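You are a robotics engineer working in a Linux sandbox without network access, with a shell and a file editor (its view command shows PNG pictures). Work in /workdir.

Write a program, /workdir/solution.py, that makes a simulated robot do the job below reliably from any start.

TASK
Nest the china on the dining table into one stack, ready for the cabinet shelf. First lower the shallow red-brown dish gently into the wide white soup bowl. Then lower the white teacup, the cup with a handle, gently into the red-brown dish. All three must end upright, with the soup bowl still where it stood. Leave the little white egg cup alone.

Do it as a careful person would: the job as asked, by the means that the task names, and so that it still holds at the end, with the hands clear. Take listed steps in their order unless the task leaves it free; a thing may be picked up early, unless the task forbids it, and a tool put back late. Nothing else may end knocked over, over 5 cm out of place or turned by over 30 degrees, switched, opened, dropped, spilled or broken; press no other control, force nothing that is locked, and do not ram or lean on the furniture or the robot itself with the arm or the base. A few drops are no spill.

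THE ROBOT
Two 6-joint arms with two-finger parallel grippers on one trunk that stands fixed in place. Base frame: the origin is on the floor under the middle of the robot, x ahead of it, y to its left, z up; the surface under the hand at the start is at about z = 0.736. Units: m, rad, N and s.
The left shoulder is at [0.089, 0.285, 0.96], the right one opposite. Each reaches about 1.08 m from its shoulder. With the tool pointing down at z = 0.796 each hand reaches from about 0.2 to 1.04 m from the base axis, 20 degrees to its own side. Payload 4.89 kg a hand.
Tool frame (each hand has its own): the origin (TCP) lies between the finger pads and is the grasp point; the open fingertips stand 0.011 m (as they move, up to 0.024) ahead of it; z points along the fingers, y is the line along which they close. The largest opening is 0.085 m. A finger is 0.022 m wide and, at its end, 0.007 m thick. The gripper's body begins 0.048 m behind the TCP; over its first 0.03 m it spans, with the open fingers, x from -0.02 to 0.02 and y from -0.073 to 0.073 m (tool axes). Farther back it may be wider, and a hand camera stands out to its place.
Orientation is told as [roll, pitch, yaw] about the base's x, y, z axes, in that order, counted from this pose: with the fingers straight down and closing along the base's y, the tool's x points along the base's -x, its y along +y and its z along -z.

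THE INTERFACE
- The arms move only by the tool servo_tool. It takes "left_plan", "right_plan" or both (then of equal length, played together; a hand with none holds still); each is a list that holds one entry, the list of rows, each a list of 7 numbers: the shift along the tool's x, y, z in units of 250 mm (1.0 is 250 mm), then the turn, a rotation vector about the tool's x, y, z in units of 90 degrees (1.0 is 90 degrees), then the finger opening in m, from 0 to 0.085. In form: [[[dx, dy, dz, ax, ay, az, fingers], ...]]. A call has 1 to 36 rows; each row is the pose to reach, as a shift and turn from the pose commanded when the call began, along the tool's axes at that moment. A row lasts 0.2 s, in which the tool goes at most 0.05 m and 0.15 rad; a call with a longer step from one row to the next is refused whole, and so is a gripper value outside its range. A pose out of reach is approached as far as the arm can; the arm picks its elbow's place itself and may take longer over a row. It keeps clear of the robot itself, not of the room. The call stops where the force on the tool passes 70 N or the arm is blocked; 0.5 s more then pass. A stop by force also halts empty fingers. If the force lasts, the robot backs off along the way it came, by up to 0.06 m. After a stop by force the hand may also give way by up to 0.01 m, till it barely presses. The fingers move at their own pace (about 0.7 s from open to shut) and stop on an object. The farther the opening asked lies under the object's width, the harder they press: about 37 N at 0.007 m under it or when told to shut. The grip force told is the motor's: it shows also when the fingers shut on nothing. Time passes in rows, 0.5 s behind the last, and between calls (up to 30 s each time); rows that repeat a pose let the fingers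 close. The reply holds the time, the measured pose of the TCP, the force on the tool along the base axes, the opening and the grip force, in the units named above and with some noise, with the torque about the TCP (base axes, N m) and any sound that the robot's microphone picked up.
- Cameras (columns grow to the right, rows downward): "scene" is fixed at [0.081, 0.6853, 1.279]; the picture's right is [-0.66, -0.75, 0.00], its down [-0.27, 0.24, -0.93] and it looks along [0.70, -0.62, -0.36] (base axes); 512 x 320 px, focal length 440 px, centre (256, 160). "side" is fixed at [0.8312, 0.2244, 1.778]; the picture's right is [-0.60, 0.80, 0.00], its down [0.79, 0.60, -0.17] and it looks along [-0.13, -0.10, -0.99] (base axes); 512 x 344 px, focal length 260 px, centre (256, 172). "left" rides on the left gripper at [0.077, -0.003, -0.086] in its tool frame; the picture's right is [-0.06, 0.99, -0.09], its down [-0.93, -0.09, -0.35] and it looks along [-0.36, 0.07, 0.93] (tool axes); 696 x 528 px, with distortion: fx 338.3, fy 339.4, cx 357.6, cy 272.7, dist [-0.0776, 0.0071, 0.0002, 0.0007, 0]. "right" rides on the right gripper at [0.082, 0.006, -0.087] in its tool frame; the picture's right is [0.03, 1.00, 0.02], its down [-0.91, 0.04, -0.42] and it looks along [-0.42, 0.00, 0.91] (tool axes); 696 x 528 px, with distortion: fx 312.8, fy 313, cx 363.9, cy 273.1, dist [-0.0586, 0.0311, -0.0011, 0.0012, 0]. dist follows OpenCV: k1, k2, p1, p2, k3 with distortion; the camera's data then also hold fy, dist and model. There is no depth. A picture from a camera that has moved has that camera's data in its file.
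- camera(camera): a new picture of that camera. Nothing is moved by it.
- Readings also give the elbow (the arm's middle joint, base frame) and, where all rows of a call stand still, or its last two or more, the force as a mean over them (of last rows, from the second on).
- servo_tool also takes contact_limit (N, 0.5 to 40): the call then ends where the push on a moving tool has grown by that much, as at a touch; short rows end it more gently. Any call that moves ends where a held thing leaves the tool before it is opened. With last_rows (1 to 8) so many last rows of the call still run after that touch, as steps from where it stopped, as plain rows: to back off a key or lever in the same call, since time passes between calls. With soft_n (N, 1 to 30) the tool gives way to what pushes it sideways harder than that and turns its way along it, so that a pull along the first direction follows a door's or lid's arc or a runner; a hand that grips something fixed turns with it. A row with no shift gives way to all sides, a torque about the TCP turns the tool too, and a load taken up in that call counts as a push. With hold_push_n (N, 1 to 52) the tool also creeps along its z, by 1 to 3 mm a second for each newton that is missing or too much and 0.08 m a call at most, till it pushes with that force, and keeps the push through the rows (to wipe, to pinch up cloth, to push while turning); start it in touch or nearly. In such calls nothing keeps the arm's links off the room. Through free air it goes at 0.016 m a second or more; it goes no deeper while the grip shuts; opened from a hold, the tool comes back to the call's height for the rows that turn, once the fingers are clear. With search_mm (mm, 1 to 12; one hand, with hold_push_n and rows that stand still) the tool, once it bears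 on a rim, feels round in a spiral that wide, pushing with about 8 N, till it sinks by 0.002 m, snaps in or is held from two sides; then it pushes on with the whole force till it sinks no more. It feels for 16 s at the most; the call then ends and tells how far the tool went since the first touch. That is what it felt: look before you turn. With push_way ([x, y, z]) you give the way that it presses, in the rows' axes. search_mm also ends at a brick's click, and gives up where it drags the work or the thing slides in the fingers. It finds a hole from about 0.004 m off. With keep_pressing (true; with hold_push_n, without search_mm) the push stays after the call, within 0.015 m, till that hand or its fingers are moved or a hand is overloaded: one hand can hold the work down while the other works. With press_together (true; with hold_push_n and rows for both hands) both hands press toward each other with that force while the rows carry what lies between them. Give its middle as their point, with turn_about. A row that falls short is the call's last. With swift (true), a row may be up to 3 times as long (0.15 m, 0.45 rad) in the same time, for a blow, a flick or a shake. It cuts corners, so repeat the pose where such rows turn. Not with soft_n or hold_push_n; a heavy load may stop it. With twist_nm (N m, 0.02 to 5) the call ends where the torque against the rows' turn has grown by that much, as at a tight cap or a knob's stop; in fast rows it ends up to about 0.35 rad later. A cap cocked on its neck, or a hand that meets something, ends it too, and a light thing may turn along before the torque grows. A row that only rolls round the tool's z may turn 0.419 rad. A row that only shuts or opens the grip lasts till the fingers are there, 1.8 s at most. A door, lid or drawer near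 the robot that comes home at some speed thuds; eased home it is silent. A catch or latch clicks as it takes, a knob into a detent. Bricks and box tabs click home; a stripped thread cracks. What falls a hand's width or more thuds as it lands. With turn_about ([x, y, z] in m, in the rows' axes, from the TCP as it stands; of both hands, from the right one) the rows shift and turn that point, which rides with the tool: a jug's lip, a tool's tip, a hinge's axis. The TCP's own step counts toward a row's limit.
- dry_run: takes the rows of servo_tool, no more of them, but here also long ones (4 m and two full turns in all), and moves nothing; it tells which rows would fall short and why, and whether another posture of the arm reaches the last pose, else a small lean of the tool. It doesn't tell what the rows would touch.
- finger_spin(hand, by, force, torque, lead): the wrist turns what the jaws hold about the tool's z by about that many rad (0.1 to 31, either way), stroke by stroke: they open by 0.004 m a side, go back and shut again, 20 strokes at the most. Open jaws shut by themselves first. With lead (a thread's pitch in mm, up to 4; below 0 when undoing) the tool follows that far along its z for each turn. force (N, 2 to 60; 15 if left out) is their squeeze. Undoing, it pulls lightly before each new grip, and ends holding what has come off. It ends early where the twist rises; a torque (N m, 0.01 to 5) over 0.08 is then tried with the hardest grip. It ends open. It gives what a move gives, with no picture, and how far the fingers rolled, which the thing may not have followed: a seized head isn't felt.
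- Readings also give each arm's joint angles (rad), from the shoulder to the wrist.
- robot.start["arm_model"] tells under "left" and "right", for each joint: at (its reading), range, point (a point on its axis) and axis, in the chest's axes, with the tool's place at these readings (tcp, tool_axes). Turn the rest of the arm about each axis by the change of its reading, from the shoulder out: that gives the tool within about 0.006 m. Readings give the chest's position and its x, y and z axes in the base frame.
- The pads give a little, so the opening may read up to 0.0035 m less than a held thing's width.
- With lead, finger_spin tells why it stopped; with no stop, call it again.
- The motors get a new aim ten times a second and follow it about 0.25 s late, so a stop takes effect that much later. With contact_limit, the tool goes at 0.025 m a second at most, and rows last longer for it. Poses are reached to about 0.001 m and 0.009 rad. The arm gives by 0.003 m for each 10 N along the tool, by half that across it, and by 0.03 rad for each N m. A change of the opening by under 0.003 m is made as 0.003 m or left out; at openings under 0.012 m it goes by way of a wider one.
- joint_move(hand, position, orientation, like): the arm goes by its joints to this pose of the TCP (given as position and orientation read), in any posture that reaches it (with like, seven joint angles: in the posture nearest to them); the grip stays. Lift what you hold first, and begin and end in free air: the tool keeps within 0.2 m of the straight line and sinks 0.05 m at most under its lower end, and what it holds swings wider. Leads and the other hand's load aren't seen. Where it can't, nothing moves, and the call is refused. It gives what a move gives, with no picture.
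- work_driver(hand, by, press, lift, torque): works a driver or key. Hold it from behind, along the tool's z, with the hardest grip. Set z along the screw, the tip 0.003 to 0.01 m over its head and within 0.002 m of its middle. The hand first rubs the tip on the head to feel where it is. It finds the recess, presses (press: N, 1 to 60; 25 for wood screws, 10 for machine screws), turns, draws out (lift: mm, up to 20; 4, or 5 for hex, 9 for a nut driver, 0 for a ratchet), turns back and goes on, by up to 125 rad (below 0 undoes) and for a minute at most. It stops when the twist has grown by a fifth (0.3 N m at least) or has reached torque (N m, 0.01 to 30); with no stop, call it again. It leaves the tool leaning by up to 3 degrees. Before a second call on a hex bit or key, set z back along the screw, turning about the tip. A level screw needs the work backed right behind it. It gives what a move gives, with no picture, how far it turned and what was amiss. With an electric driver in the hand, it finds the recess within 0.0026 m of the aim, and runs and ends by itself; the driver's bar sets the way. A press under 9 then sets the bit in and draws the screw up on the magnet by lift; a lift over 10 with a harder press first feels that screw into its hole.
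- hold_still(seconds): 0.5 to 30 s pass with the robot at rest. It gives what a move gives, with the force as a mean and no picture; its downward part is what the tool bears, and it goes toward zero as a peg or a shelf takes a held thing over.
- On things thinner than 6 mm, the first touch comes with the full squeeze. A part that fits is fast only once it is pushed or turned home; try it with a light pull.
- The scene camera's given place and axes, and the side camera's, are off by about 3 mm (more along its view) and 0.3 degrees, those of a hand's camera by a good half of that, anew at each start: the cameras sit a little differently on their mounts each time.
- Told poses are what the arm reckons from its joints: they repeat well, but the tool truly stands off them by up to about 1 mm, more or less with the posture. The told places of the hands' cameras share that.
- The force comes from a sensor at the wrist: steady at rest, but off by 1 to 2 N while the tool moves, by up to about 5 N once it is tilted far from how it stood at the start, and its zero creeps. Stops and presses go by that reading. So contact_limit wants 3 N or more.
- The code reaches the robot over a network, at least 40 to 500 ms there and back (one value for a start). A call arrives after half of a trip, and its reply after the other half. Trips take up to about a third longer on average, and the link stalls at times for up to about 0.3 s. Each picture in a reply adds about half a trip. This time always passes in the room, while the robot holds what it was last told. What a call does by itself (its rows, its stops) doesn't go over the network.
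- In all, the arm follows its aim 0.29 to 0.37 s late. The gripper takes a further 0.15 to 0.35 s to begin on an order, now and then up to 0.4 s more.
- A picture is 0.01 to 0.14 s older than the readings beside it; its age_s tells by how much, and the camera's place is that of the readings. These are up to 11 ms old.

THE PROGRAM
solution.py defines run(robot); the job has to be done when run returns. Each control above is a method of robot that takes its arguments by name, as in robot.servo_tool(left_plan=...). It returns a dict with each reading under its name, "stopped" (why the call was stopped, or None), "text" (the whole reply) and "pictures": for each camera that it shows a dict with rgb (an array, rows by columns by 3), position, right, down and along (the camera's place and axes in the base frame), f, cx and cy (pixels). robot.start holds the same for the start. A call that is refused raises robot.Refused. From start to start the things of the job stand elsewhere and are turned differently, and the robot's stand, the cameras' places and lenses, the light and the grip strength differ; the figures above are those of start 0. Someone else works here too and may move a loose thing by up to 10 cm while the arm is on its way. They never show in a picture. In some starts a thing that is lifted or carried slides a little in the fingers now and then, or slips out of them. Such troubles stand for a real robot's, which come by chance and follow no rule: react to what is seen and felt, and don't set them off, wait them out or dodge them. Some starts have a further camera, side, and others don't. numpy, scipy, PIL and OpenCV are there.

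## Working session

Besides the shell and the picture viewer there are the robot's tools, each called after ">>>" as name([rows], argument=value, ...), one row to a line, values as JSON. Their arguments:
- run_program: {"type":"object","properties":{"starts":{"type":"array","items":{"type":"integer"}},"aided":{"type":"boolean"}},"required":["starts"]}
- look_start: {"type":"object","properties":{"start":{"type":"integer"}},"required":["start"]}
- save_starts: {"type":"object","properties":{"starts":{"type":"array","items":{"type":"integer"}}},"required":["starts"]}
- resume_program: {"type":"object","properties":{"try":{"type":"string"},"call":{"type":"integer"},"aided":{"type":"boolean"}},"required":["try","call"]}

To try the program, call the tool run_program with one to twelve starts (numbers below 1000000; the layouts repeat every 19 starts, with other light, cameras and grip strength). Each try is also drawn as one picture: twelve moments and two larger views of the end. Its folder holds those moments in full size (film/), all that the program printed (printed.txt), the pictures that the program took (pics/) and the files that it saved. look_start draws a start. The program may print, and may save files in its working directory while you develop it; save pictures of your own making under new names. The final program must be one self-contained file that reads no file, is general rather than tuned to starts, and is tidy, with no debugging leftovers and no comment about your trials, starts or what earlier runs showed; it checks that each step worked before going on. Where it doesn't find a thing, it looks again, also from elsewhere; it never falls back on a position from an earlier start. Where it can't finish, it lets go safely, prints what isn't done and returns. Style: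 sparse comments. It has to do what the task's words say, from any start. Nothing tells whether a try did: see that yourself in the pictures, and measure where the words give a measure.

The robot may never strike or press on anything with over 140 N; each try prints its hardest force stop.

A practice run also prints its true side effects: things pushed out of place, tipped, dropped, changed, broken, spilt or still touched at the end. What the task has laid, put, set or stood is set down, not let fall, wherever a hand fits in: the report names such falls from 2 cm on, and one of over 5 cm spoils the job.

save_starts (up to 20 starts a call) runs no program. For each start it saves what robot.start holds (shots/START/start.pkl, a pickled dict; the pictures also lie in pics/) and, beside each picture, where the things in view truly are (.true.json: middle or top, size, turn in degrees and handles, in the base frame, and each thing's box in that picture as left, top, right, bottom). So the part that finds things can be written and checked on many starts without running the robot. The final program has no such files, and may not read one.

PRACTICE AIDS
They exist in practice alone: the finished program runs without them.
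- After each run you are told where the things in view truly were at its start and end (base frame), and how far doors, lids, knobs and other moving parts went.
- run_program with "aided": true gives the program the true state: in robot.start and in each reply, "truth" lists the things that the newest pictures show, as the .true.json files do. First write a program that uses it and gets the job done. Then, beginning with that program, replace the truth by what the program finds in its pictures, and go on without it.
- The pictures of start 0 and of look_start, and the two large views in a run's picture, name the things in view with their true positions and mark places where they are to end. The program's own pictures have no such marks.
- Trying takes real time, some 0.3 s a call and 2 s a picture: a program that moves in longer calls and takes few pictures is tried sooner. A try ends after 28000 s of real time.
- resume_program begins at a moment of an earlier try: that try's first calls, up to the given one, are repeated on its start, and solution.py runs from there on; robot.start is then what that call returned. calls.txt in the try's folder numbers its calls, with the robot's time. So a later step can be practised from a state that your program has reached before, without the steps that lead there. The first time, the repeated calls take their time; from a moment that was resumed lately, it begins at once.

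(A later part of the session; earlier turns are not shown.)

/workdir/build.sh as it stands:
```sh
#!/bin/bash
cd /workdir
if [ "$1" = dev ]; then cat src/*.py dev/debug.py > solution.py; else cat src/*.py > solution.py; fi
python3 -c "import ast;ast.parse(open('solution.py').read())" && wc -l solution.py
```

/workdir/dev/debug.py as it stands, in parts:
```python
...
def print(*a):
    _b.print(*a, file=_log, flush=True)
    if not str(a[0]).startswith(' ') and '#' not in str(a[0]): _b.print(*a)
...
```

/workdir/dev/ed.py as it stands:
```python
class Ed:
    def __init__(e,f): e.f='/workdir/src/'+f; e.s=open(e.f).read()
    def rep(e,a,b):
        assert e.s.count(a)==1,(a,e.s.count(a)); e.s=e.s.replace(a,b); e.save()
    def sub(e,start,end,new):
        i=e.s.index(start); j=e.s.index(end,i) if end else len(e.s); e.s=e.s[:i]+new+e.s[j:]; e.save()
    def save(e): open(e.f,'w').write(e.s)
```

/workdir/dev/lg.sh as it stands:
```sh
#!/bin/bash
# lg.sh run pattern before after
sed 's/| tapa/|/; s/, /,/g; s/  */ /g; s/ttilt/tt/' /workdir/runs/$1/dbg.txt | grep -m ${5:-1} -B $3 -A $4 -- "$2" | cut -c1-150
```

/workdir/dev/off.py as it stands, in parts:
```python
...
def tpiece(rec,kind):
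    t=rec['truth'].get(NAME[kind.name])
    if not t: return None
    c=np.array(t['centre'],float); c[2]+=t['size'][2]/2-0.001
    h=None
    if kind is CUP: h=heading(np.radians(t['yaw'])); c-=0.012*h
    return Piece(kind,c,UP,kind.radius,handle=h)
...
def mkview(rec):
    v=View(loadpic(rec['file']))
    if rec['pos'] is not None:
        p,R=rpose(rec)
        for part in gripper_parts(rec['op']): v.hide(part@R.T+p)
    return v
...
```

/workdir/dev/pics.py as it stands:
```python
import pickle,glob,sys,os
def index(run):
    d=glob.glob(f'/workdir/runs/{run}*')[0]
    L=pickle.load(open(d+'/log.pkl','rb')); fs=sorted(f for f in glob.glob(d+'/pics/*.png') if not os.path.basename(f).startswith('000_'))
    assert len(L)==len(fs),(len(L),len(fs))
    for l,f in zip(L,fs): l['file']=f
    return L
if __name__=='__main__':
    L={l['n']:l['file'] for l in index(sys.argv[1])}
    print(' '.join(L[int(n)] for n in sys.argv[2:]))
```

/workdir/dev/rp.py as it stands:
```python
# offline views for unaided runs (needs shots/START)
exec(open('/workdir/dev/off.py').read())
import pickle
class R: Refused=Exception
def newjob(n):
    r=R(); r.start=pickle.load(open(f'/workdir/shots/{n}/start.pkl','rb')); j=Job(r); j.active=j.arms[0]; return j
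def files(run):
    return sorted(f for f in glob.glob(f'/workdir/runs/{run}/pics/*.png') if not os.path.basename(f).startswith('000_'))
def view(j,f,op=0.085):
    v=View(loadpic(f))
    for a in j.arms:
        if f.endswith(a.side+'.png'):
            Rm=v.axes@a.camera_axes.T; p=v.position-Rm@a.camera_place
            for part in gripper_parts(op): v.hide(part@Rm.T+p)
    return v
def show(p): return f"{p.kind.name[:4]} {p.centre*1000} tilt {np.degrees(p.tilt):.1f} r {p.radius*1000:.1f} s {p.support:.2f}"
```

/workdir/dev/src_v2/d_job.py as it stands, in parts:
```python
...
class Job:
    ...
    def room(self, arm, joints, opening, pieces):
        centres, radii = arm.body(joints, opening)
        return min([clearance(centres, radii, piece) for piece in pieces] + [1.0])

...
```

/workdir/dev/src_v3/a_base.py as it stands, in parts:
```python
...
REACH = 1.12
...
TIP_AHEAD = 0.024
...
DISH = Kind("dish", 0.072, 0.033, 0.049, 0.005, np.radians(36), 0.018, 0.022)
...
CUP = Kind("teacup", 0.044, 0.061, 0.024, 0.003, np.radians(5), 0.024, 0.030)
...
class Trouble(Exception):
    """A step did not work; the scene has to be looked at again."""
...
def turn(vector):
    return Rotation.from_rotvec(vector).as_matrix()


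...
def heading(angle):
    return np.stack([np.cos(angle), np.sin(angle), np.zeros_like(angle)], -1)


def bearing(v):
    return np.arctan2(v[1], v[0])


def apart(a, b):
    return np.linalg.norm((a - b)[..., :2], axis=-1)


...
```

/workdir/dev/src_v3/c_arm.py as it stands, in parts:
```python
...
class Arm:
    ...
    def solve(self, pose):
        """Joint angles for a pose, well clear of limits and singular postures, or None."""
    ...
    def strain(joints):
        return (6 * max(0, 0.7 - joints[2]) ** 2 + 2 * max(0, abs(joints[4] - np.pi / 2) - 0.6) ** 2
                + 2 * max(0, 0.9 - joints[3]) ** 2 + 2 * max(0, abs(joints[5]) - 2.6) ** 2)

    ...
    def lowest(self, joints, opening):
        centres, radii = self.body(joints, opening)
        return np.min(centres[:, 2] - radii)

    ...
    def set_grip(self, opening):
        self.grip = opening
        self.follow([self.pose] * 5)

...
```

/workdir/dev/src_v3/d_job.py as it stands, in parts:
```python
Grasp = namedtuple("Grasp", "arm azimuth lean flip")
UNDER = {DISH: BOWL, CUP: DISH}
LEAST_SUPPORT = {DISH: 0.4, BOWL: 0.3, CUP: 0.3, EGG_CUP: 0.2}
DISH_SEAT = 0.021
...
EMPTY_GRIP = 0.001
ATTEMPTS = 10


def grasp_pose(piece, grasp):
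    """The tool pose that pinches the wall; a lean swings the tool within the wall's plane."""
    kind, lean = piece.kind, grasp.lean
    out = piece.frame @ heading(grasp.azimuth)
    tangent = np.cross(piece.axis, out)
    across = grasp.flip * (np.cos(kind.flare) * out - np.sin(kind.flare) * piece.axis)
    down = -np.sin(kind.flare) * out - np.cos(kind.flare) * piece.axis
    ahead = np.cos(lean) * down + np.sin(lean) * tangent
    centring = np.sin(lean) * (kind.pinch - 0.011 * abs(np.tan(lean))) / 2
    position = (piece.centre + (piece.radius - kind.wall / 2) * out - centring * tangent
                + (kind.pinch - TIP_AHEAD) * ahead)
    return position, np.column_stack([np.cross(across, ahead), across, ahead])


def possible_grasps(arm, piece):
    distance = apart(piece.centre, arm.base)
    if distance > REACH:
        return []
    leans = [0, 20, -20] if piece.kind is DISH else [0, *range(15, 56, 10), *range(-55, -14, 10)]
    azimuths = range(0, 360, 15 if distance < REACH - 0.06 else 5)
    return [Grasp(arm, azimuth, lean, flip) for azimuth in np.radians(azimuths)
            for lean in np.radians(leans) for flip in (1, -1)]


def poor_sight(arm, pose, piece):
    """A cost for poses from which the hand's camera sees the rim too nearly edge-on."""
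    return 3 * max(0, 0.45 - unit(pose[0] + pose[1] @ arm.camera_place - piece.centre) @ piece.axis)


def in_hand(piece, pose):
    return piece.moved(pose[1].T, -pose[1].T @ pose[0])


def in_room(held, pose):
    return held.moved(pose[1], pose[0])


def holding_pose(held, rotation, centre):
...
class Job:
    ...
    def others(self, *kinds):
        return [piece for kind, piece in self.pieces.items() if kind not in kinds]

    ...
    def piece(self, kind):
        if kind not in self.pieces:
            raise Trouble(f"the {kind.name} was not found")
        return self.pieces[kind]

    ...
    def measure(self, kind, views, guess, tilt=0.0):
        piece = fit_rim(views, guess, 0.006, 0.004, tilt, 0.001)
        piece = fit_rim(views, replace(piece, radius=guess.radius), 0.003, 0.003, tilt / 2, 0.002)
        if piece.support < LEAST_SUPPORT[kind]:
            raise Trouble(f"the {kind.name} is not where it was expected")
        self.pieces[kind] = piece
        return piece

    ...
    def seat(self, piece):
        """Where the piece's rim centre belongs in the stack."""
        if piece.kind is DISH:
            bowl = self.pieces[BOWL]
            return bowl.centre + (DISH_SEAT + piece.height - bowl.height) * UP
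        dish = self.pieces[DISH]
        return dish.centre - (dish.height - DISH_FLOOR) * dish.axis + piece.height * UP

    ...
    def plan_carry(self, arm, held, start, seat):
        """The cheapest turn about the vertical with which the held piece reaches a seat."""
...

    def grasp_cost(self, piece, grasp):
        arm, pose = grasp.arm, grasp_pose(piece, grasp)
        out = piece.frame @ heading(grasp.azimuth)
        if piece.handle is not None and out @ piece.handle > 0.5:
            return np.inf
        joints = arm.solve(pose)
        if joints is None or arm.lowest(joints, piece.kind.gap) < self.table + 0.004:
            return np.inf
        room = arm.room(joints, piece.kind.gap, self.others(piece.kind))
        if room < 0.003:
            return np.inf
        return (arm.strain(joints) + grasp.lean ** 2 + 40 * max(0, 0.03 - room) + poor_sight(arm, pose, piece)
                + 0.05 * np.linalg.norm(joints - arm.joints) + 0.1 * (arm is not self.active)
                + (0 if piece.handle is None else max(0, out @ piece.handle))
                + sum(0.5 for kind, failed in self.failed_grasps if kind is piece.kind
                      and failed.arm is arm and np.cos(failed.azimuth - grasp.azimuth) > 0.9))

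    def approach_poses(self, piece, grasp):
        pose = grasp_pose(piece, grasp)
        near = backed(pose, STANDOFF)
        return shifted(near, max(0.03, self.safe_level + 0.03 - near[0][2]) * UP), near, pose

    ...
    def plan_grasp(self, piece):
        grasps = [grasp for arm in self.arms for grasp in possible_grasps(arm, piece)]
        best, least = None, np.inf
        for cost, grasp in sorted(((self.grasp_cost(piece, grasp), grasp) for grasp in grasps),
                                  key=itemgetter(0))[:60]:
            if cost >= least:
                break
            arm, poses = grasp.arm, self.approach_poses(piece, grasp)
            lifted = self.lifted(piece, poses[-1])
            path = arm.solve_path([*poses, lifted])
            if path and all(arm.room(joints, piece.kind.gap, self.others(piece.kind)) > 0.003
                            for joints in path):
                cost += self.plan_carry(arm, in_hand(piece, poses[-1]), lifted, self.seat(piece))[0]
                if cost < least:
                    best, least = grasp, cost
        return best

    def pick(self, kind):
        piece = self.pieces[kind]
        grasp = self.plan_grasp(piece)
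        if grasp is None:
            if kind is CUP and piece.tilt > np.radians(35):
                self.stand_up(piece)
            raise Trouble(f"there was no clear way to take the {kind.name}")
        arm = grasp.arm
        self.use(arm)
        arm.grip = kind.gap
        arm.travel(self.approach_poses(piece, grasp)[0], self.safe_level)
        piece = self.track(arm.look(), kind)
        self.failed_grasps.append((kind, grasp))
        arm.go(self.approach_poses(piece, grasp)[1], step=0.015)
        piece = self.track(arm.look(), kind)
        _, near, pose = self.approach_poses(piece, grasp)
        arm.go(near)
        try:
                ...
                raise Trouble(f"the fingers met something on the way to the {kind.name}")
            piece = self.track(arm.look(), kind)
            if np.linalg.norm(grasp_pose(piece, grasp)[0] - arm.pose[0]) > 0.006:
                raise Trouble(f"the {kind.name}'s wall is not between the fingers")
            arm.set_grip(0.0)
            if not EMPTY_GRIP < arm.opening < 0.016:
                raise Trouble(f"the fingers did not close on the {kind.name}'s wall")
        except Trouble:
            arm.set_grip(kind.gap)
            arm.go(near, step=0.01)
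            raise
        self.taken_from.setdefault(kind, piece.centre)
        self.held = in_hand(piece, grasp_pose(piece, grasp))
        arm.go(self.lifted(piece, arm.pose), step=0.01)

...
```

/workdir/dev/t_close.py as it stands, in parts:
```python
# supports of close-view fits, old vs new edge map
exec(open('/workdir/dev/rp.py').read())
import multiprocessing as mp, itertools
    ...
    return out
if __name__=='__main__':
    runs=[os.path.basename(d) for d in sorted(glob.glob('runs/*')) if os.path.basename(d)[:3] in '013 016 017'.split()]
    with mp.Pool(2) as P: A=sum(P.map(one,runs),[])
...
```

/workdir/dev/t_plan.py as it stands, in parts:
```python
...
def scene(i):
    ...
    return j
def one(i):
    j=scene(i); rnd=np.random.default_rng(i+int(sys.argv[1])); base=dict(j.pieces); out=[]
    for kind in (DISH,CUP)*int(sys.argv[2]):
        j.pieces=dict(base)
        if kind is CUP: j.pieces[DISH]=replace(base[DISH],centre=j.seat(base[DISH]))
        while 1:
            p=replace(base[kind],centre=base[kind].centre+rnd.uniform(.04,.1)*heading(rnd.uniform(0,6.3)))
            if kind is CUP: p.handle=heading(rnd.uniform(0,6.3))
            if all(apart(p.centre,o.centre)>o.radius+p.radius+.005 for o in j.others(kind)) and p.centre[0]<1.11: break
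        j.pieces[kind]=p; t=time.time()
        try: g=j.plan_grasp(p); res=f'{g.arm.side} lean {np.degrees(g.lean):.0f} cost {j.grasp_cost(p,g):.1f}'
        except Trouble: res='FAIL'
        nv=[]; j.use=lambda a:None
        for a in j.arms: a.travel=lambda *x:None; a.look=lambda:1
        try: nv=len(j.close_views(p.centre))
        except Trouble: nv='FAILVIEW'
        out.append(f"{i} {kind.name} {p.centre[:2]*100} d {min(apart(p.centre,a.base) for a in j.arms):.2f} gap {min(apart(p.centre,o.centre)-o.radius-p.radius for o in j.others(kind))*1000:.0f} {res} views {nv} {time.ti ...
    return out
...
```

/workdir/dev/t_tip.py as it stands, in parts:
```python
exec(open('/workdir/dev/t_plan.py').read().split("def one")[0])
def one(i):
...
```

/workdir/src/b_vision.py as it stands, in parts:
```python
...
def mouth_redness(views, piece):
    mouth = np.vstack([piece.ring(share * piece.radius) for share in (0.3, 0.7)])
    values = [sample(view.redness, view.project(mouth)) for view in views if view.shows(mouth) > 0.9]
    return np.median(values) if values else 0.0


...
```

```bash
cd /workdir; python3 - <<'E'
exec(open('dev/ed.py').read())
j=Ed('d_job.py')
j.rep('"arm azimuth lean flip")','"arm azimuth lean skew flip gap")')
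j.rep('CUP: 0.3, EGG','CUP: 0.28, EGG')
j.sub('def grasp_pose(','def poor_sight(','''def grasp_pose(piece, grasp):
    """The tool pose that pinches the wall.

    A lean swings the tool within the wall's plane. A skew swings it out of that plane, for more
    reach; the piece then tilts into line with the fingers as they shut.
    """
    kind, lean = piece.kind, grasp.lean
    out = piece.frame @ heading(grasp.azimuth)
    tangent = np.cross(piece.axis, out)
    across = grasp.flip * (np.cos(kind.flare) * out - np.sin(kind.flare) * piece.axis)
    down = -np.sin(kind.flare) * out - np.cos(kind.flare) * piece.axis
    ahead = np.cos(lean) * down + np.sin(lean) * tangent
    centring = np.sin(lean) * (kind.pinch - 0.011 * abs(np.tan(lean))) / 2
    middle = (piece.centre + (piece.radius - kind.wall / 2) * out - centring * tangent
              + kind.pinch / 2 * ahead)
    rotation = turn(grasp.skew * tangent) @ np.column_stack([np.cross(across, ahead), across, ahead])
    return middle + (kind.pinch / 2 - TIP_AHEAD) * rotation[:, 2], rotation


def as_held(piece, grasp):
    return in_hand(piece, grasp_pose(piece, grasp._replace(skew=0.0)))


def possible_grasps(arm, piece):
    kind, spare = piece.kind, REACH - apart(piece.centre, arm.base)
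    if spare < -piece.radius:
        return []
    leans = [0, 20, -20] if kind is DISH else [0, *range(15, 56, 10), *range(-55, -14, 10)]
    slants = [(lean, 0) for lean in leans]
    if kind is CUP and spare < 0.06:
        slants += product((0, 15, -15), (30, 40, 45, 50))
    azimuths = range(0, 360, 5 if spare < 0.06 else 15)
    return [Grasp(arm, azimuth, lean, skew, flip, kind.gap + kind.pinch * np.tan(skew))
            for azimuth, (lean, skew), flip in product(np.radians(azimuths), np.radians(slants), (1, -1))]


''')
j.rep('''        if piece.support < LEAST_SUPPORT[kind]:
            raise Trouble(f"the {kind.name} is not where''','''        if piece.support < LEAST_SUPPORT[kind] or abs(piece.radius / kind.radius - 1) > 0.085:
            raise Trouble(f"the {kind.name} is not where''')
j.rep('arm.lowest(joints, piece.kind.gap)','arm.lowest(joints, grasp.gap)')
j.rep('room = arm.room(joints, piece.kind.gap,','room = arm.room(joints, grasp.gap,')
j.rep('''        return (arm.strain(joints) + grasp.lean ** 2 + 40 * max(0, 0.03 - room) + poor_sight(arm, pose, piece)
''','''        return (arm.strain(joints) + grasp.lean ** 2 + 3 * grasp.skew
                + 40 * max(0, 0.03 - room) + poor_sight(arm, pose, piece)
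''')
j.rep('''            if path and all(arm.room(joints, piece.kind.gap, self.others(piece.kind)) > 0.003
                            for joints in path):
                cost += self.plan_carry(arm, in_hand(piece, poses[-1]), lifted''','''            if path and all(arm.room(joints, grasp.gap, self.others(piece.kind)) > 0.003
                            for joints in path):
                cost += self.plan_carry(arm, as_held(piece, grasp), lifted''')
j.rep('arm.grip = kind.gap','arm.grip = grasp.gap')
j.rep('arm.set_grip(kind.gap)','arm.set_grip(grasp.gap)')
j.rep('self.held = in_hand(piece, grasp_pose(piece, grasp))','self.held = as_held(piece, grasp)')
E
cat > dev/t_far.py <<'E'
exec(open('/workdir/dev/t_plan.py').read().split("def one(i)")[0])
def one(a):
    d,hd=a
    j=scene(12); base=dict(j.pieces); j.pieces[DISH]=replace(base[DISH],centre=j.seat(base[DISH])); arm=j.arms[0]
    c=base[CUP].centre; c=np.r_[(arm.base+d*heading(bearing(c-arm.base)+.04))[:2],c[2]]
    p=j.pieces[CUP]=replace(base[CUP],centre=c,handle=heading(np.radians(hd))); t=time.time(); g=j.plan_grasp(p)
    return f"{d} handle {hd} "+(f"{g.arm.side} az/lean/skew {np.degrees([g.azimuth,g.lean,g.skew])} flip {g.flip} cost {j.grasp_cost(p,g):.1f} elbow {[round(float(g.arm.solve(q)[2]),2) for q in j.approach_poses(p,g)]}" if g else 'NONE')+f' {time.time()-t:.0f}s'
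if __name__=='__main__':
    with mp.Pool(2) as P:
        for o in P.imap(one,[(d,h) for d in (1.05,1.065,1.075,1.085,1.1,1.112,1.12,1.13) for h in (-124,165)]): print(o,flush=True)
E
export OMP_NUM_THREADS=1 OPENBLAS_NUM_THREADS=1; python3 dev/t_far.py; grep -n "" runs/019_start107/calls.txt | sed -n '68,112p' | cut -d: -f2 | tr '\n' ';'
```

```text
1.05 handle -124 left az/lean/skew [105. -45.   0.] flip -1 cost 1.1 elbow [0.73, 0.72, 0.49] 3s
1.05 handle 165 left az/lean/skew [225.  45.   0.] flip 1 cost 1.4 elbow [0.81, 0.81, 0.58] 3s
1.065 handle -124 left az/lean/skew [ 95. -45.   0.] flip -1 cost 1.5 elbow [0.68, 0.68, 0.38] 7s
1.065 handle 165 left az/lean/skew [230.  45.   0.] flip 1 cost 1.7 elbow [0.72, 0.72, 0.43] 7s
1.075 handle -124 left az/lean/skew [140. -15.  30.] flip -1 cost 2.0 elbow [0.71, 0.73, 0.49] 6s
1.075 handle 165 left az/lean/skew [225.  45.   0.] flip 1 cost 2.3 elbow [0.64, 0.64, 0.3] 6s
1.085 handle -124 left az/lean/skew [140. -15.  30.] flip -1 cost 2.4 elbow [0.64, 0.65, 0.38] 5s
1.085 handle 165 left az/lean/skew [225.  55.   0.] flip 1 cost 3.8 elbow [0.67, 0.65, 0.23] 5s
1.1 handle -124 left az/lean/skew [140. -15.  40.] flip -1 cost 2.8 elbow [0.73, 0.72, 0.42] 4s
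1.1 handle 165 NONE 3s
1.112 handle -124 left az/lean/skew [140. -15.  40.] flip -1 cost 3.7 elbow [0.64, 0.63, 0.23] 4s
1.112 handle 165 NONE 2s
1.12 handle -124 left az/lean/skew [155.   0.  45.] flip 1 cost 4.8 elbow [0.65, 0.63, 0.19] 3s
1.12 handle 165 NONE 2s
1.13 handle -124 NONE 2s
1.13 handle 165 NONE 1s
68 151.4 s servo_tool;69 151.7 s camera;70 154.7 s servo_tool;71 155.0 s camera;72 158.0 s servo_tool;73 158.2 s camera;74 162.5 s servo_tool;75 162.8 s camera;76 164.8 s servo_tool;77 165.1 s camera;78 167.0 s servo_tool;79 172.8 s servo_tool;80 173.0 s camera;81 176.4 s servo_tool;82 176.7 s camera;83 182.6 s servo_tool;84 185.9 s servo_tool;85 186.1 s camera;86 189.4 s servo_tool;87 189.7 s camera;88 190.1 s camera;89 190.4 s camera;90 205.5 s servo_tool;91 211.0 s servo_tool;92 211.2 s camera;93 214.5 s servo_tool;94 214.8 s camera;95 219.1 s servo_tool;96 219.3 s camera;97 222.8 s servo_tool;98 223.1 s camera;99 225.6 s servo_tool;100 229.1 s servo_tool;101 231.0 s servo_tool;102 233.8 s servo_tool;103 234.0 s camera;104 237.1 s servo_tool;105 237.3 s camera;106 240.2 s servo_tool;107 240.4 s camera;108 246.8 s servo_tool;109 252.5 s servo_tool;110 256.1 s servo_tool;111 256.3 s camera;112 259.4 s servo_tool;
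```

```bash
cd /workdir && python3 - <<'E'
exec(open('dev/ed.py').read())
j=Ed('d_job.py')
j.sub('    def grasp_cost(','    def approach_poses(','''    def grasp_cost(self, piece, grasp):
        arm, pose = grasp.arm, grasp_pose(piece, grasp)
        near_handle = 0.0 if piece.handle is None else piece.handle @ piece.frame @ heading(grasp.azimuth)
        joints = arm.solve(pose) if near_handle < 0.8 else None
        if joints is None or arm.lowest(joints, grasp.gap) < self.table + 0.004:
            return np.inf
        room = arm.room(joints, grasp.gap, self.others(piece.kind))
        if room < 0.003:
            return np.inf
        failures = sum(kind is piece.kind and failed.arm is arm and np.cos(failed.azimuth - grasp.azimuth) > 0.9
                       for kind, failed in self.failed_grasps)
        return (arm.strain(joints) + grasp.lean ** 2 + 3 * grasp.skew + 40 * max(0, 0.03 - room)
                + max(0, near_handle, 6 * near_handle - 2.5) + poor_sight(arm, pose, piece) + 0.5 * failures
                + 0.05 * np.linalg.norm(joints - arm.joints) + 0.1 * (arm is not self.active))

''')
j.rep("product((0, 15, -15), (30, 40, 45, 50))","product((0, 15, -15, 30, -30), (30, 40, 48))")
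E
export OMP_NUM_THREADS=1 OPENBLAS_NUM_THREADS=1; python3 dev/t_far.py; ./build.sh dev;  sed -i 's/^ATTEMPTS = 10/ATTEMPTS = 3/' solution.py
```

```text
1.05 handle -124 left az/lean/skew [105. -45.   0.] flip -1 cost 1.1 elbow [0.73, 0.72, 0.49] 5s
1.05 handle 165 left az/lean/skew [225.  45.   0.] flip 1 cost 1.4 elbow [0.81, 0.81, 0.58] 5s
1.065 handle -124 left az/lean/skew [ 95. -45.   0.] flip -1 cost 1.5 elbow [0.68, 0.68, 0.38] 9s
1.065 handle 165 left az/lean/skew [230.  45.   0.] flip 1 cost 1.7 elbow [0.72, 0.72, 0.43] 9s
1.075 handle -124 left az/lean/skew [140. -15.  30.] flip -1 cost 2.0 elbow [0.71, 0.73, 0.49] 8s
1.075 handle 165 left az/lean/skew [225.  45.   0.] flip 1 cost 2.3 elbow [0.64, 0.64, 0.3] 7s
1.085 handle -124 left az/lean/skew [125. -30.  30.] flip -1 cost 2.4 elbow [0.73, 0.73, 0.45] 7s
1.085 handle 165 left az/lean/skew [105. -30.  30.] flip -1 cost 3.3 elbow [0.66, 0.66, 0.33] 7s
1.1 handle -124 left az/lean/skew [140. -15.  40.] flip -1 cost 2.8 elbow [0.73, 0.72, 0.42] 5s
1.1 handle 165 left az/lean/skew [110. -30.  40.] flip -1 cost 4.7 elbow [0.68, 0.67, 0.27] 5s
1.112 handle -124 left az/lean/skew [140. -15.  40.] flip -1 cost 3.7 elbow [0.64, 0.63, 0.23] 5s
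1.112 handle 165 left az/lean/skew [120. -30.  40.] flip -1 cost 6.5 elbow [0.66, 0.64, 0.19] 4s
1.12 handle -124 left az/lean/skew [150.   0.  48.] flip 1 cost 5.2 elbow [0.67, 0.65, 0.21] 4s
1.12 handle 165 NONE 3s
1.13 handle -124 NONE 3s
1.13 handle 165 NONE 2s
1231 solution.py
```

>>> resume_program(try="019_start107", call=89, aided=true)

```text
start 107: the program ran to its end; ended at 320 s after 59 calls; force stops 0; side effects: none; picture: runs/021_start107/film.png
truly, at the start (base frame, m): tapas dish middle [0.669, -0.094, 0.755], turned 32.0 degrees; soup bowl top [0.82, 0.067, 0.743], turned 41.0 degrees; teacup middle [1.006, 0.015, 0.769], turned -127.0 degrees; terracotta dish top [0.669, -0.094, 0.743], turned 32.0 degrees; soup bowl middle [0.82, 0.067, 0.764], turned 41.0 degrees
truly, at the end (base frame, m): tapas dish middle [0.821, 0.067, 0.776], turned 41.0 degrees; soup bowl top [0.821, 0.066, 0.743], turned 39.0 degrees; teacup middle [0.814, 0.058, 0.795], turned -119.0 degrees; terracotta dish top [0.821, 0.068, 0.764], turned 41.0 degrees
Done: the dish stands in the soup bowl and the teacup in the dish.
END 319.8 tapa [0.821, 0.067, 0.776] t3 teac [0.814, 0.058, 0.795] t3 soup [0.821, 0.066, 0.764] t0
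```

```bash
cd /workdir; dev/lg.sh 021_start107 "plan_grasp" 4 30; python3 - <<'E'
import sys; sys.path.insert(0,'dev')
from pics import index
import cv2,numpy as np
I=[r for r in index('021_start107') if r['phase'] in ([],['place','check_hold'])][1:5]
ims=[cv2.imread(r['file']) for r in I]
cv2.imwrite('/tmp/v.png',cv2.resize(np.vstack([np.hstack(ims[:2]),np.hstack(ims[2:4])]),None,fx=.75,fy=.75))
E
```

```text
inspect #17 t=233.8 l op 0.0852 | [0.821,0.067,0.776] t3 teac [1.096,0.022,0.769] t0 soup [0.821,0.066,0.764] t0
 fit#24 teac v3 err [-0.5 -1.2 0.7] tt 0 tilt 0.0 r 43.6 s 0.61 d [-2.6 1.3 2.1]
 fit#24 teac v3 err [-0.5 -1.2 0.7] tt 0 tilt 0.0 r 43.6 s 0.61 d [-0. 0. 0.]
 handle -124 true -124.0
plan_grasp #24 t=250.8 l op 0.0852 | [0.821,0.067,0.776] t3 teac [1.096,0.022,0.769] t0 soup [0.821,0.066,0.764] t0
 grasp left [140. -15.] -1
 fit#27 teac v1 err [-0.4 -1. 0.7] tt 0 tilt 0.0 r 43.5 s 0.60 d [0.1 0.2 0. ]
 fit#29 teac v1 err [-0.1 -0.8 0.7] tt 0 tilt 0.0 r 43.7 s 0.60 d [0.3 0.3 0. ]
 fit#32 teac v1 err [ 0.2 -0.8 0.7] tt 0 tilt 0.0 r 43.8 s 0.59 d [ 0.3 -0. 0. ]
 grip#33 0.0000 -> 0.0069 f 32.3 | [0.821,0.067,0.776] t3 teac [1.104,0.02,0.793] t41 soup [0.821,0.066,0.764] t0
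place #34 t=280.2 l op 0.0069 | [0.821,0.067,0.776] t3 teac [1.104,0.02,0.866] t41 soup [0.821,0.066,0.764] t0
check_hold #34 t=280.2 l op 0.0069 | [0.821,0.067,0.776] t3 teac [1.104,0.02,0.866] t41 soup [0.821,0.066,0.764] t0
 fit#35 teac v1 err [-18.2 14. -5.6] tt 41 tilt 38.4 r 43.6 s 0.57 d [ 2.4 2.6 -5.5]
check_hold #36 t=283.0 l op 0.0069 | [0.821,0.067,0.776] t3 teac [0.982,0.035,0.853] t24 soup [0.821,0.066,0.764] t0
 fit#37 teac v1 err [-9.8 7.6 -1.9] tt 24 tilt 23.4 r 43.5 s 0.64 d [ 2.4 -1.9 -1.5]
sight_seat #38 t=286.2 l op 0.0069 | [0.821,0.067,0.776] t3 teac [0.815,0.058,0.842] t1 soup [0.821,0.066,0.764] t0
check_hold #38 t=286.2 l op 0.0069 | [0.821,0.067,0.776] t3 teac [0.815,0.058,0.842] t1 soup [0.821,0.066,0.764] t0
 fit#39 teac v1 err [ 0.8 -0.1 0.7] tt 1 tilt 1.7 r 43.3 s 0.63 d [ 0.5 -0.3 -0.9]
 fit#39 dish v1 err [ 0.8 -0.7 -0.8] tt 3 tilt 2.6 r 72.1 s 0.94 d [ 0.3 -1.1 0. ]
check_hold #41 t=290.2 l op 0.0069 | [0.821,0.067,0.776] t3 teac [0.815,0.057,0.818] t1 soup [0.821,0.066,0.764] t0
 fit#42 teac v1 err [ 0.6 -0.7 0.7] tt 1 tilt 0.5 r 43.4 s 0.61 d [-0.3 -0.2 -0.6]
 fit#42 dish v1 err [ 0.4 0. -0.8] tt 3 tilt 2.6 r 71.6 s 0.98 d [-0.4 0.7 0. ]
 stop 45 stopped in row 16 (left hand): the force on the tool changed by as much as was asked; the commanded pose now l
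let_go #45 t=297.7 l op 0.0069 | [0.821,0.067,0.776] t3 teac [0.815,0.058,0.796] t1 soup [0.821,0.066,0.764] t0
 contact [ 0. -0.3 2.2]
 grip#46 0.0240 -> 0.024 f 0.0 | [0.821,0.067,0.776] t3 teac [0.814,0.058,0.795] t3 soup [0.821,0.066,0.764] t0
inspect_stack #47 t=302.9 l op 0.024 | [0.821,0.067,0.776] t3 teac [0.814,0.058,0.795] t3 soup [0.821,0.066,0.764] t0
 fit#53 teac v3 err [ 0.2 -2.2 0.6] tt 3 tilt 3.6 r 44.1 s 0.71 d [-0.9 -1.5 -0.7]
 fit#53 teac v3 err [ 0.2 -2.2 0.6] tt 3 tilt 3.6 r 44.1 s 0.71 d [-0. -0. 0.]
 fit#53 dish v3 err [ 0.3 -0.7 -2.8] tt 3 tilt 3.6 r 72.4 s 0.89 d [-0.1 -0.7 -2. ]
 fit#53 dish v3 err [ 0.3 -0.7 -2.8] tt 3 tilt 3.6 r 72.4 s 0.89 d [ 0. -0. -0.]
 fit#53 soup v3 err [-0. 0.3 -0.1] tt 0 tilt 0.0 r 80.2 s 0.74 d [ 0.4 -0.1 -0.2]
 fit#53 soup v3 err [-0. 0.2 -0.1] tt 0 tilt 0.0 r 80.3 s 0.74 d [ 0. -0. -0.]
Done: the dish stands in the soup bowl and the teacup in the dish.
END 319.8 tapa [0.821,0.067,0.776] t3 teac [0.814,0.058,0.795] t3 soup [0.821,0.066,0.764] t0Traceback (most recent call last):
  File "<stdin>", line 4, in <module>
  File "/workdir/dev/pics.py", line 5, in index
    assert len(L)==len(fs),(len(L),len(fs))
           ^^^^^^^^^^^^^^^
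AssertionError: (21, 25)
```

```bash
cd /workdir && dev/lg.sh 017_start2 "forced drop" 0 48 | cut -c1-110; echo; dev/lg.sh 017_start6 "forced drop" 0 28 | cut -c1-110
```

```text
Trouble: forced drop.
recover #119 t=239.8 l op 0.0 | [0.807,0.076,0.775] t10 teac [0.817,0.108,0.797] t48 soup [0.81,0.079,0.763] t
survey #119 t=239.8 l op 0.0 | [0.807,0.076,0.775] t10 teac [0.817,0.108,0.797] t48 soup [0.81,0.079,0.763] t0
 fit#131 dish v6 err [ 2.6 2.5 -5.5] tt 10 tilt 10.2 r 71.0 s 0.63 d [ 1.6 -1.5 -9. ]
 fit#131 dish v6 err [ 3.6 0.6 -8.5] tt 10 tilt 11.7 r 70.6 s 0.62 d [ 0.6 16.6 9. ]
 fit#131 teac v6 err [-25.3 -14.6 -7.5] tt 48 tilt 10.4 r 43.7 s 0.22 d [0.2 7. 0.5]
 fit#131 soup v6 err [1.3 0.5 0. ] tt 0 tilt 0.0 r 84.8 s 0.51 d [ 3.3 1.5 -0.4]
 fit#131 soup v6 err [ 4. -9. -12.4] tt 0 tilt 0.0 r 87.5 s 0.40 d [-0. 12. 5.2]
 fit#131 teac v6 err [-161.4 -683.7 -27.2] tt 48 tilt 0.0 r 42.3 s 0.06 d [-1.3 -2.6 6.8]
 fit#131 teac v6 err [-392.5 286.1 -26.7] tt 48 tilt 0.0 r 42.8 s 0.15 d [-2.4 1.2 -2.7]
 fit#141 teac v9 err [290.7 335.1 -46.7] tt 48 tilt 64.4 r 43.3 s 0.33 d [ 2.8 -2.1 -8. ]
 fit#141 teac v9 err [324.8 381.2 -24.6] tt 48 tilt 39.6 r 44.2 s 0.21 d [-5.1 1.9 3.2]
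 fit#141 teac v9 err [358. 330.5 -23.9] tt 48 tilt 38.2 r 45.1 s 0.17 d [-1.9 -0.8 3.9]
 fit#141 egg v6 err [-0. -3.7 -3.8] tt 0 tilt 0.0 r 19.9 s 0.43 d [-0. -2.7 -2.3]
 fit#141 egg v6 err [-0.5 2.9 -0.8] tt 0 tilt 0.0 r 21.5 s 0.40 d [ 9.5 -14.1 -9.4]
inspect_stack #141 t=299.6 l op 0.0853 | [0.807,0.076,0.775] t10 teac [0.817,0.108,0.797] t48 soup [0.81,0.079
 fit#147 dish v3 err [ 0.9 3.2 -2. ] tt 10 tilt 9.3 r 70.5 s 0.82 d [-1.6 0.7 3.6]
 fit#147 dish v3 err [ 1. 3.2 -2. ] tt 10 tilt 9.4 r 70.5 s 0.82 d [0. 0. 0.]
 fit#147 soup v3 err [-0.1 1.7 -0.7] tt 0 tilt 0.0 r 79.5 s 0.69 d [-1.4 1.2 -0.7]
 fit#147 soup v3 err [-0.5 1.5 2.4] tt 0 tilt 0.0 r 81.4 s 0.59 d [-0.4 -0.2 3.1]
stroke #147 t=327.2 l op 0.0853 | [0.807,0.076,0.775] t10 teac [0.817,0.108,0.797] t48 soup [0.81,0.079,0.763]
 fit#149 dish v1 err [ 1. 0.1 -2. ] tt 10 tilt 9.4 r 69.8 s 0.62 d [ 0. -3.2 0. ]
inspect_stack #152 t=338.6 l op 0.0 | [0.809,0.077,0.775] t2 teac [0.815,0.107,0.802] t60 soup [0.808,0.077,0.
 fit#158 dish v3 err [-0.9 2. -2. ] tt 2 tilt 2.8 r 70.6 s 0.85 d [ 0.1 -0.3 -0.1]
 fit#158 dish v3 err [-0.9 2. -2.1] tt 2 tilt 2.8 r 70.6 s 0.85 d [ 0. -0. -0.]
 fit#158 soup v3 err [-0.4 2.1 -1.6] tt 0 tilt 0.0 r 80.0 s 0.67 d [-1.8 -1.5 -4. ]
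 fit#158 soup v3 err [-0.4 2.1 -1.6] tt 0 tilt 0.0 r 79.9 s 0.67 d [-0. 0. -0.]
inspect #158 t=346.6 l op 0.0 | [0.809,0.077,0.775] t2 teac [0.815,0.107,0.802] t60 soup [0.808,0.077,0.763] t
 fit#164 teac v3 err [279.8 339.7 -62.2] tt 60 tilt 58.4 r 42.8 s 0.21 d [-12.6 3.6 -10.5]
 fit#164 teac v3 err [284.7 343.8 -62.5] tt 60 tilt 54.9 r 43.7 s 0.27 d [ 4.8 4.1 -0.3]
Trouble: the teacup is not where it was expected.
recover #164 t=355.5 l op 0.0 | [0.809,0.077,0.775] t2 teac [0.815,0.107,0.802] t60 soup [0.808,0.077,0.763] t
survey #164 t=355.5 l op 0.0 | [0.809,0.077,0.775] t2 teac [0.815,0.107,0.802] t60 soup [0.808,0.077,0.763] t0
 fit#177 dish v6 err [ 0.6 1.6 -6. ] tt 2 tilt 1.7 r 71.6 s 0.65 d [ 1.6 0.6 -1.7]
 fit#177 dish v6 err [ 1.2 1.2 -7.1] tt 2 tilt 2.0 r 71.6 s 0.65 d [-17.8 2.2 18.2]
 fit#177 teac v6 err [-38.2 -26.3 -10.5] tt 60 tilt 3.4 r 46.0 s 0.20 d [-2.6 -5.7 3.3]
 fit#177 soup v6 err [ 2.1 2.1 -0.8] tt 0 tilt 0.0 r 84.0 s 0.52 d [ 2.1 1.1 -0.5]
 fit#177 soup v6 err [ 3.5 1. -3.1] tt 0 tilt 0.0 r 84.3 s 0.50 d [-16.5 2. 15.2]
 fit#185 teac v9 err [343.1 281.5 -52.3] tt 60 tilt 62.2 r 42.8 s 0.23 d [ 6.6 -2.6 -7.7]
 fit#185 teac v9 err [351.6 294.7 -47.8] tt 60 tilt 84.4 r 44.9 s 0.29 d [-2.9 -1.3 4.7]
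 fit#185 teac v9 err [234.1 405.7 -50.9] tt 60 tilt 60.6 r 43.0 s 0.20 d [ 5.6 1.6 -6.3]
 fit#185 egg v6 err [-0.5 -4.4 -2. ] tt 0 tilt 0.0 r 19.8 s 0.42 d [-0.5 -1.4 0.3]
inspect_stack #185 t=403.6 l op 0.0853 | [0.809,0.077,0.775] t2 teac [0.815,0.107,0.802] t60 soup [0.808,0.077
 fit#191 dish v3 err [-1. 2.1 -1.8] tt 2 tilt 2.8 r 70.5 s 0.85 d [-1.6 0.5 4.2]
 fit#191 dish v3 err [-1.1 2.1 -1.8] tt 2 tilt 2.9 r 70.5 s 0.85 d [-0. 0. 0.]
 fit#191 soup v3 err [-0.4 2.3 -1.3] tt 0 tilt 0.0 r 79.9 s 0.66 d [-2.5 0.2 -0.5]
 fit#191 soup v3 err [-0.4 2.2 -1.5] tt 0 tilt 0.0 r 79.9 s 0.66 d [ 0. -0.1 -0.2]
inspect #191 t=429.6 l op 0.0853 | [0.809,0.077,0.775] t2 teac [0.815,0.107,0.802] t60 soup [0.808,0.077,0.763
 fit#197 teac v3 err [367.4 281.6 -52.9] tt 60 tilt 89.6 r 45.2 s 0.41 d [ 15.7 -13.1 -5.2]

Trouble: forced drop.
recover #89 t=204.5 r op 0.0 | [0.843,0.08,0.774] t12 teac [0.843,0.063,0.789] t51 soup [0.844,0.075,0.761] t0
survey #89 t=204.5 r op 0.0 | [0.843,0.08,0.774] t12 teac [0.843,0.063,0.789] t51 soup [0.844,0.075,0.761] t0
 fit#100 dish v6 err [ 1.5 -10. 4.8] tt 12 tilt 5.6 r 77.2 s 0.55 d [0.5 4. 3.5]
 fit#100 dish v6 err [ 2.6 -2.4 -4. ] tt 12 tilt 13.7 r 71.9 s 0.57 d [-8.4 -6.4 15.7]
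 fit#100 teac v6 err [-14.8 0.7 -12.2] tt 51 tilt 5.4 r 43.5 s 0.27 d [ -6.8 -2.9 -12.3]
 fit#100 soup v6 err [ 1.9 -4. 5.5] tt 0 tilt 0.0 r 83.7 s 0.52 d [-0.1 -5. 0.3]
 fit#100 soup v6 err [6.5 1.2 1.7] tt 0 tilt 0.0 r 83.3 s 0.50 d [-15.5 -1.8 8.4]
 fit#100 egg v6 err [ 4.1 -3.5 -1.5] tt 0 tilt 0.0 r 19.9 s 0.41 d [ 3.1 -0.5 -4.5]
 fit#100 egg v6 err [-3.4 -0.1 5.7] tt 0 tilt 0.0 r 20.1 s 0.38 d [13.6 -7.1 -7.3]
inspect_stack #100 t=225.9 l op 0.0853 | [0.843,0.08,0.774] t12 teac [0.843,0.063,0.789] t51 soup [0.844,0.075
 fit#106 teac v3 err [ -8.9 4.2 -17.8] tt 51 tilt 22.2 r 45.9 s 0.37 d [ 5.9 3.5 -5.6]
 fit#106 teac v3 err [ -8.5 4.4 -18.3] tt 51 tilt 21.8 r 46.0 s 0.37 d [ 0.4 0.1 -0.5]
 fit#106 dish v3 err [ 0.9 -2.8 -2.3] tt 12 tilt 10.9 r 72.8 s 0.90 d [-1.6 -0.4 1.7]
 fit#106 dish v3 err [ 1. -2.8 -2.4] tt 12 tilt 10.9 r 72.8 s 0.90 d [ 0.1 -0. -0. ]
 fit#106 soup v3 err [ 0.6 -0.2 -0.8] tt 0 tilt 0.0 r 82.4 s 0.66 d [-1.3 3.9 -6.4]
 fit#106 soup v3 err [ 0.6 -0.2 -0.9] tt 0 tilt 0.0 r 82.4 s 0.66 d [ 0. -0. -0.]
stroke #106 t=249.2 l op 0.0853 | [0.843,0.08,0.774] t12 teac [0.843,0.063,0.789] t51 soup [0.844,0.075,0.761]
 fit#108 dish v1 err [ 4.6 -6.4 -2.4] tt 12 tilt 10.9 r 74.9 s 0.58 d [ 3.6 -3.6 0. ]
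inspect_stack #111 t=267.6 l op 0.0 | [0.847,0.073,0.774] t8 teac [0.843,0.062,0.793] t65 soup [0.844,0.075,0.
 fit#117 teac v3 err [ -5.5 6.4 -22.3] tt 65 tilt 31.0 r 46.2 s 0.37 d [1.7 1.2 0. ]
 fit#117 teac v3 err [ -5.3 6.5 -22.3] tt 65 tilt 31.1 r 46.1 s 0.37 d [0.2 0.1 0. ]
 fit#117 dish v3 err [-1.4 1.6 -2.3] tt 8 tilt 7.7 r 72.8 s 0.91 d [ 1.6 -2.6 0.1]
 fit#117 dish v3 err [-1.4 1.6 -2.2] tt 8 tilt 7.7 r 72.8 s 0.91 d [-0. -0. 0.]
 fit#117 soup v3 err [ 0.6 0.9 -0.9] tt 0 tilt 0.0 r 82.4 s 0.59 d [ 0. 1.1 -0.1]
 fit#117 soup v3 err [ 0.6 0.9 -0.9] tt 0 tilt 0.0 r 82.4 s 0.59 d [ 0. -0. 0.]
stroke #117 t=277.9 l op 0.0 | [0.847,0.073,0.774] t8 teac [0.843,0.062,0.793] t65 soup [0.844,0.075,0.761] t0
Trouble: there is no clear way to the dish's rim.
recover #117 t=277.9 l op 0.0 | [0.847,0.073,0.774] t8 teac [0.843,0.062,0.793] t65 soup [0.844,0.075,0.761] t
```

View /workdir/runs/017_start6/film/11_440s.png

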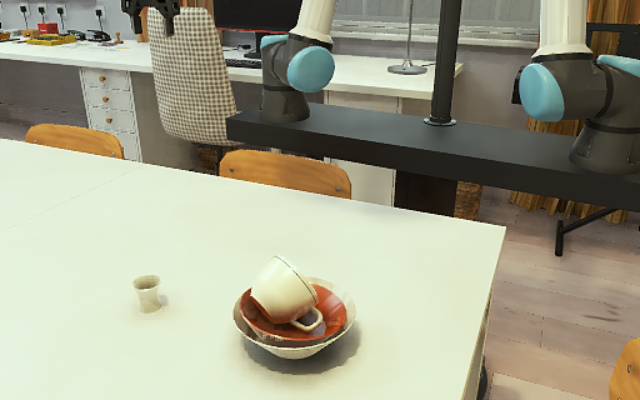

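```bash
cd /workdir && cat > /tmp/d.py <<'E'
exec(open('/workdir/dev/rp.py').read())
import itertools
np.set_printoptions(precision=2)
for run in [os.path.basename(d) for d in sorted(glob.glob('runs/*')) if os.path.basename(d)[:3] in '013 016 017'.split()]:
    I=index(run); o=run
    for ph,G in itertools.groupby(I,key=lambda r:tuple(r['phase'])):
        G=list(G)
        if ph!=('survey',): continue
        d=tpiece(G[5],DISH); c=tpiece(G[5],CUP); vs=[mkview(g) for g in G[:6]]
        o+=f" | {'FULL' if apart(d.centre,c.centre)<.06 else ''} {mouth_redness(vs,d):.2f} {mouth_redness(vs,replace(d,radius=.6*d.radius)):.2f}"
    print(o)
E
python3 /tmp/d.py
```

```text
013_start19 |  0.65 0.63
013_start20 |  0.55 0.53
013_start21 |  0.60 0.58 |  0.60 0.57
013_start22 |  0.61 0.51
013_start23 |  0.60 0.56
013_start25 |  0.66 0.57
013_start26 |  0.50 0.46 |  0.49 0.47
013_start27 |  0.59 0.53 |  0.64 0.63 |  0.64 0.63 |  0.63 0.62 |  0.64 0.62 |  0.64 0.63 |  0.62 0.62 |  0.64 0.63
013_start28 |  0.51 0.47 |  0.52 0.50
013_start29 |  0.54 0.51 |  0.50 0.48
013_start31 |  0.51 0.47 |  0.52 0.46
013_start37 |  0.66 0.56
016_start0 |  0.53 0.51 |  0.53 0.50 |  0.55 0.48 |  0.53 0.55
017_start1 |  0.53 0.51 |  0.50 0.47 |  0.51 0.49 |  0.58 0.56 |  0.58 0.57
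017_start2 |  0.46 0.42 |  0.49 0.43 | FULL 0.06 0.05 | FULL 0.06 0.04 | FULL 0.06 0.04
017_start4 |  0.51 0.47 |  0.49 0.44 |  0.55 0.52
017_start6 |  0.66 0.52 | FULL 0.07 0.06 | FULL 0.08 0.07 | FULL 0.07 0.06 | FULL 0.07 0.05
017_start9 |  0.53 0.50 |  0.61 0.54 |  0.68 0.67
```

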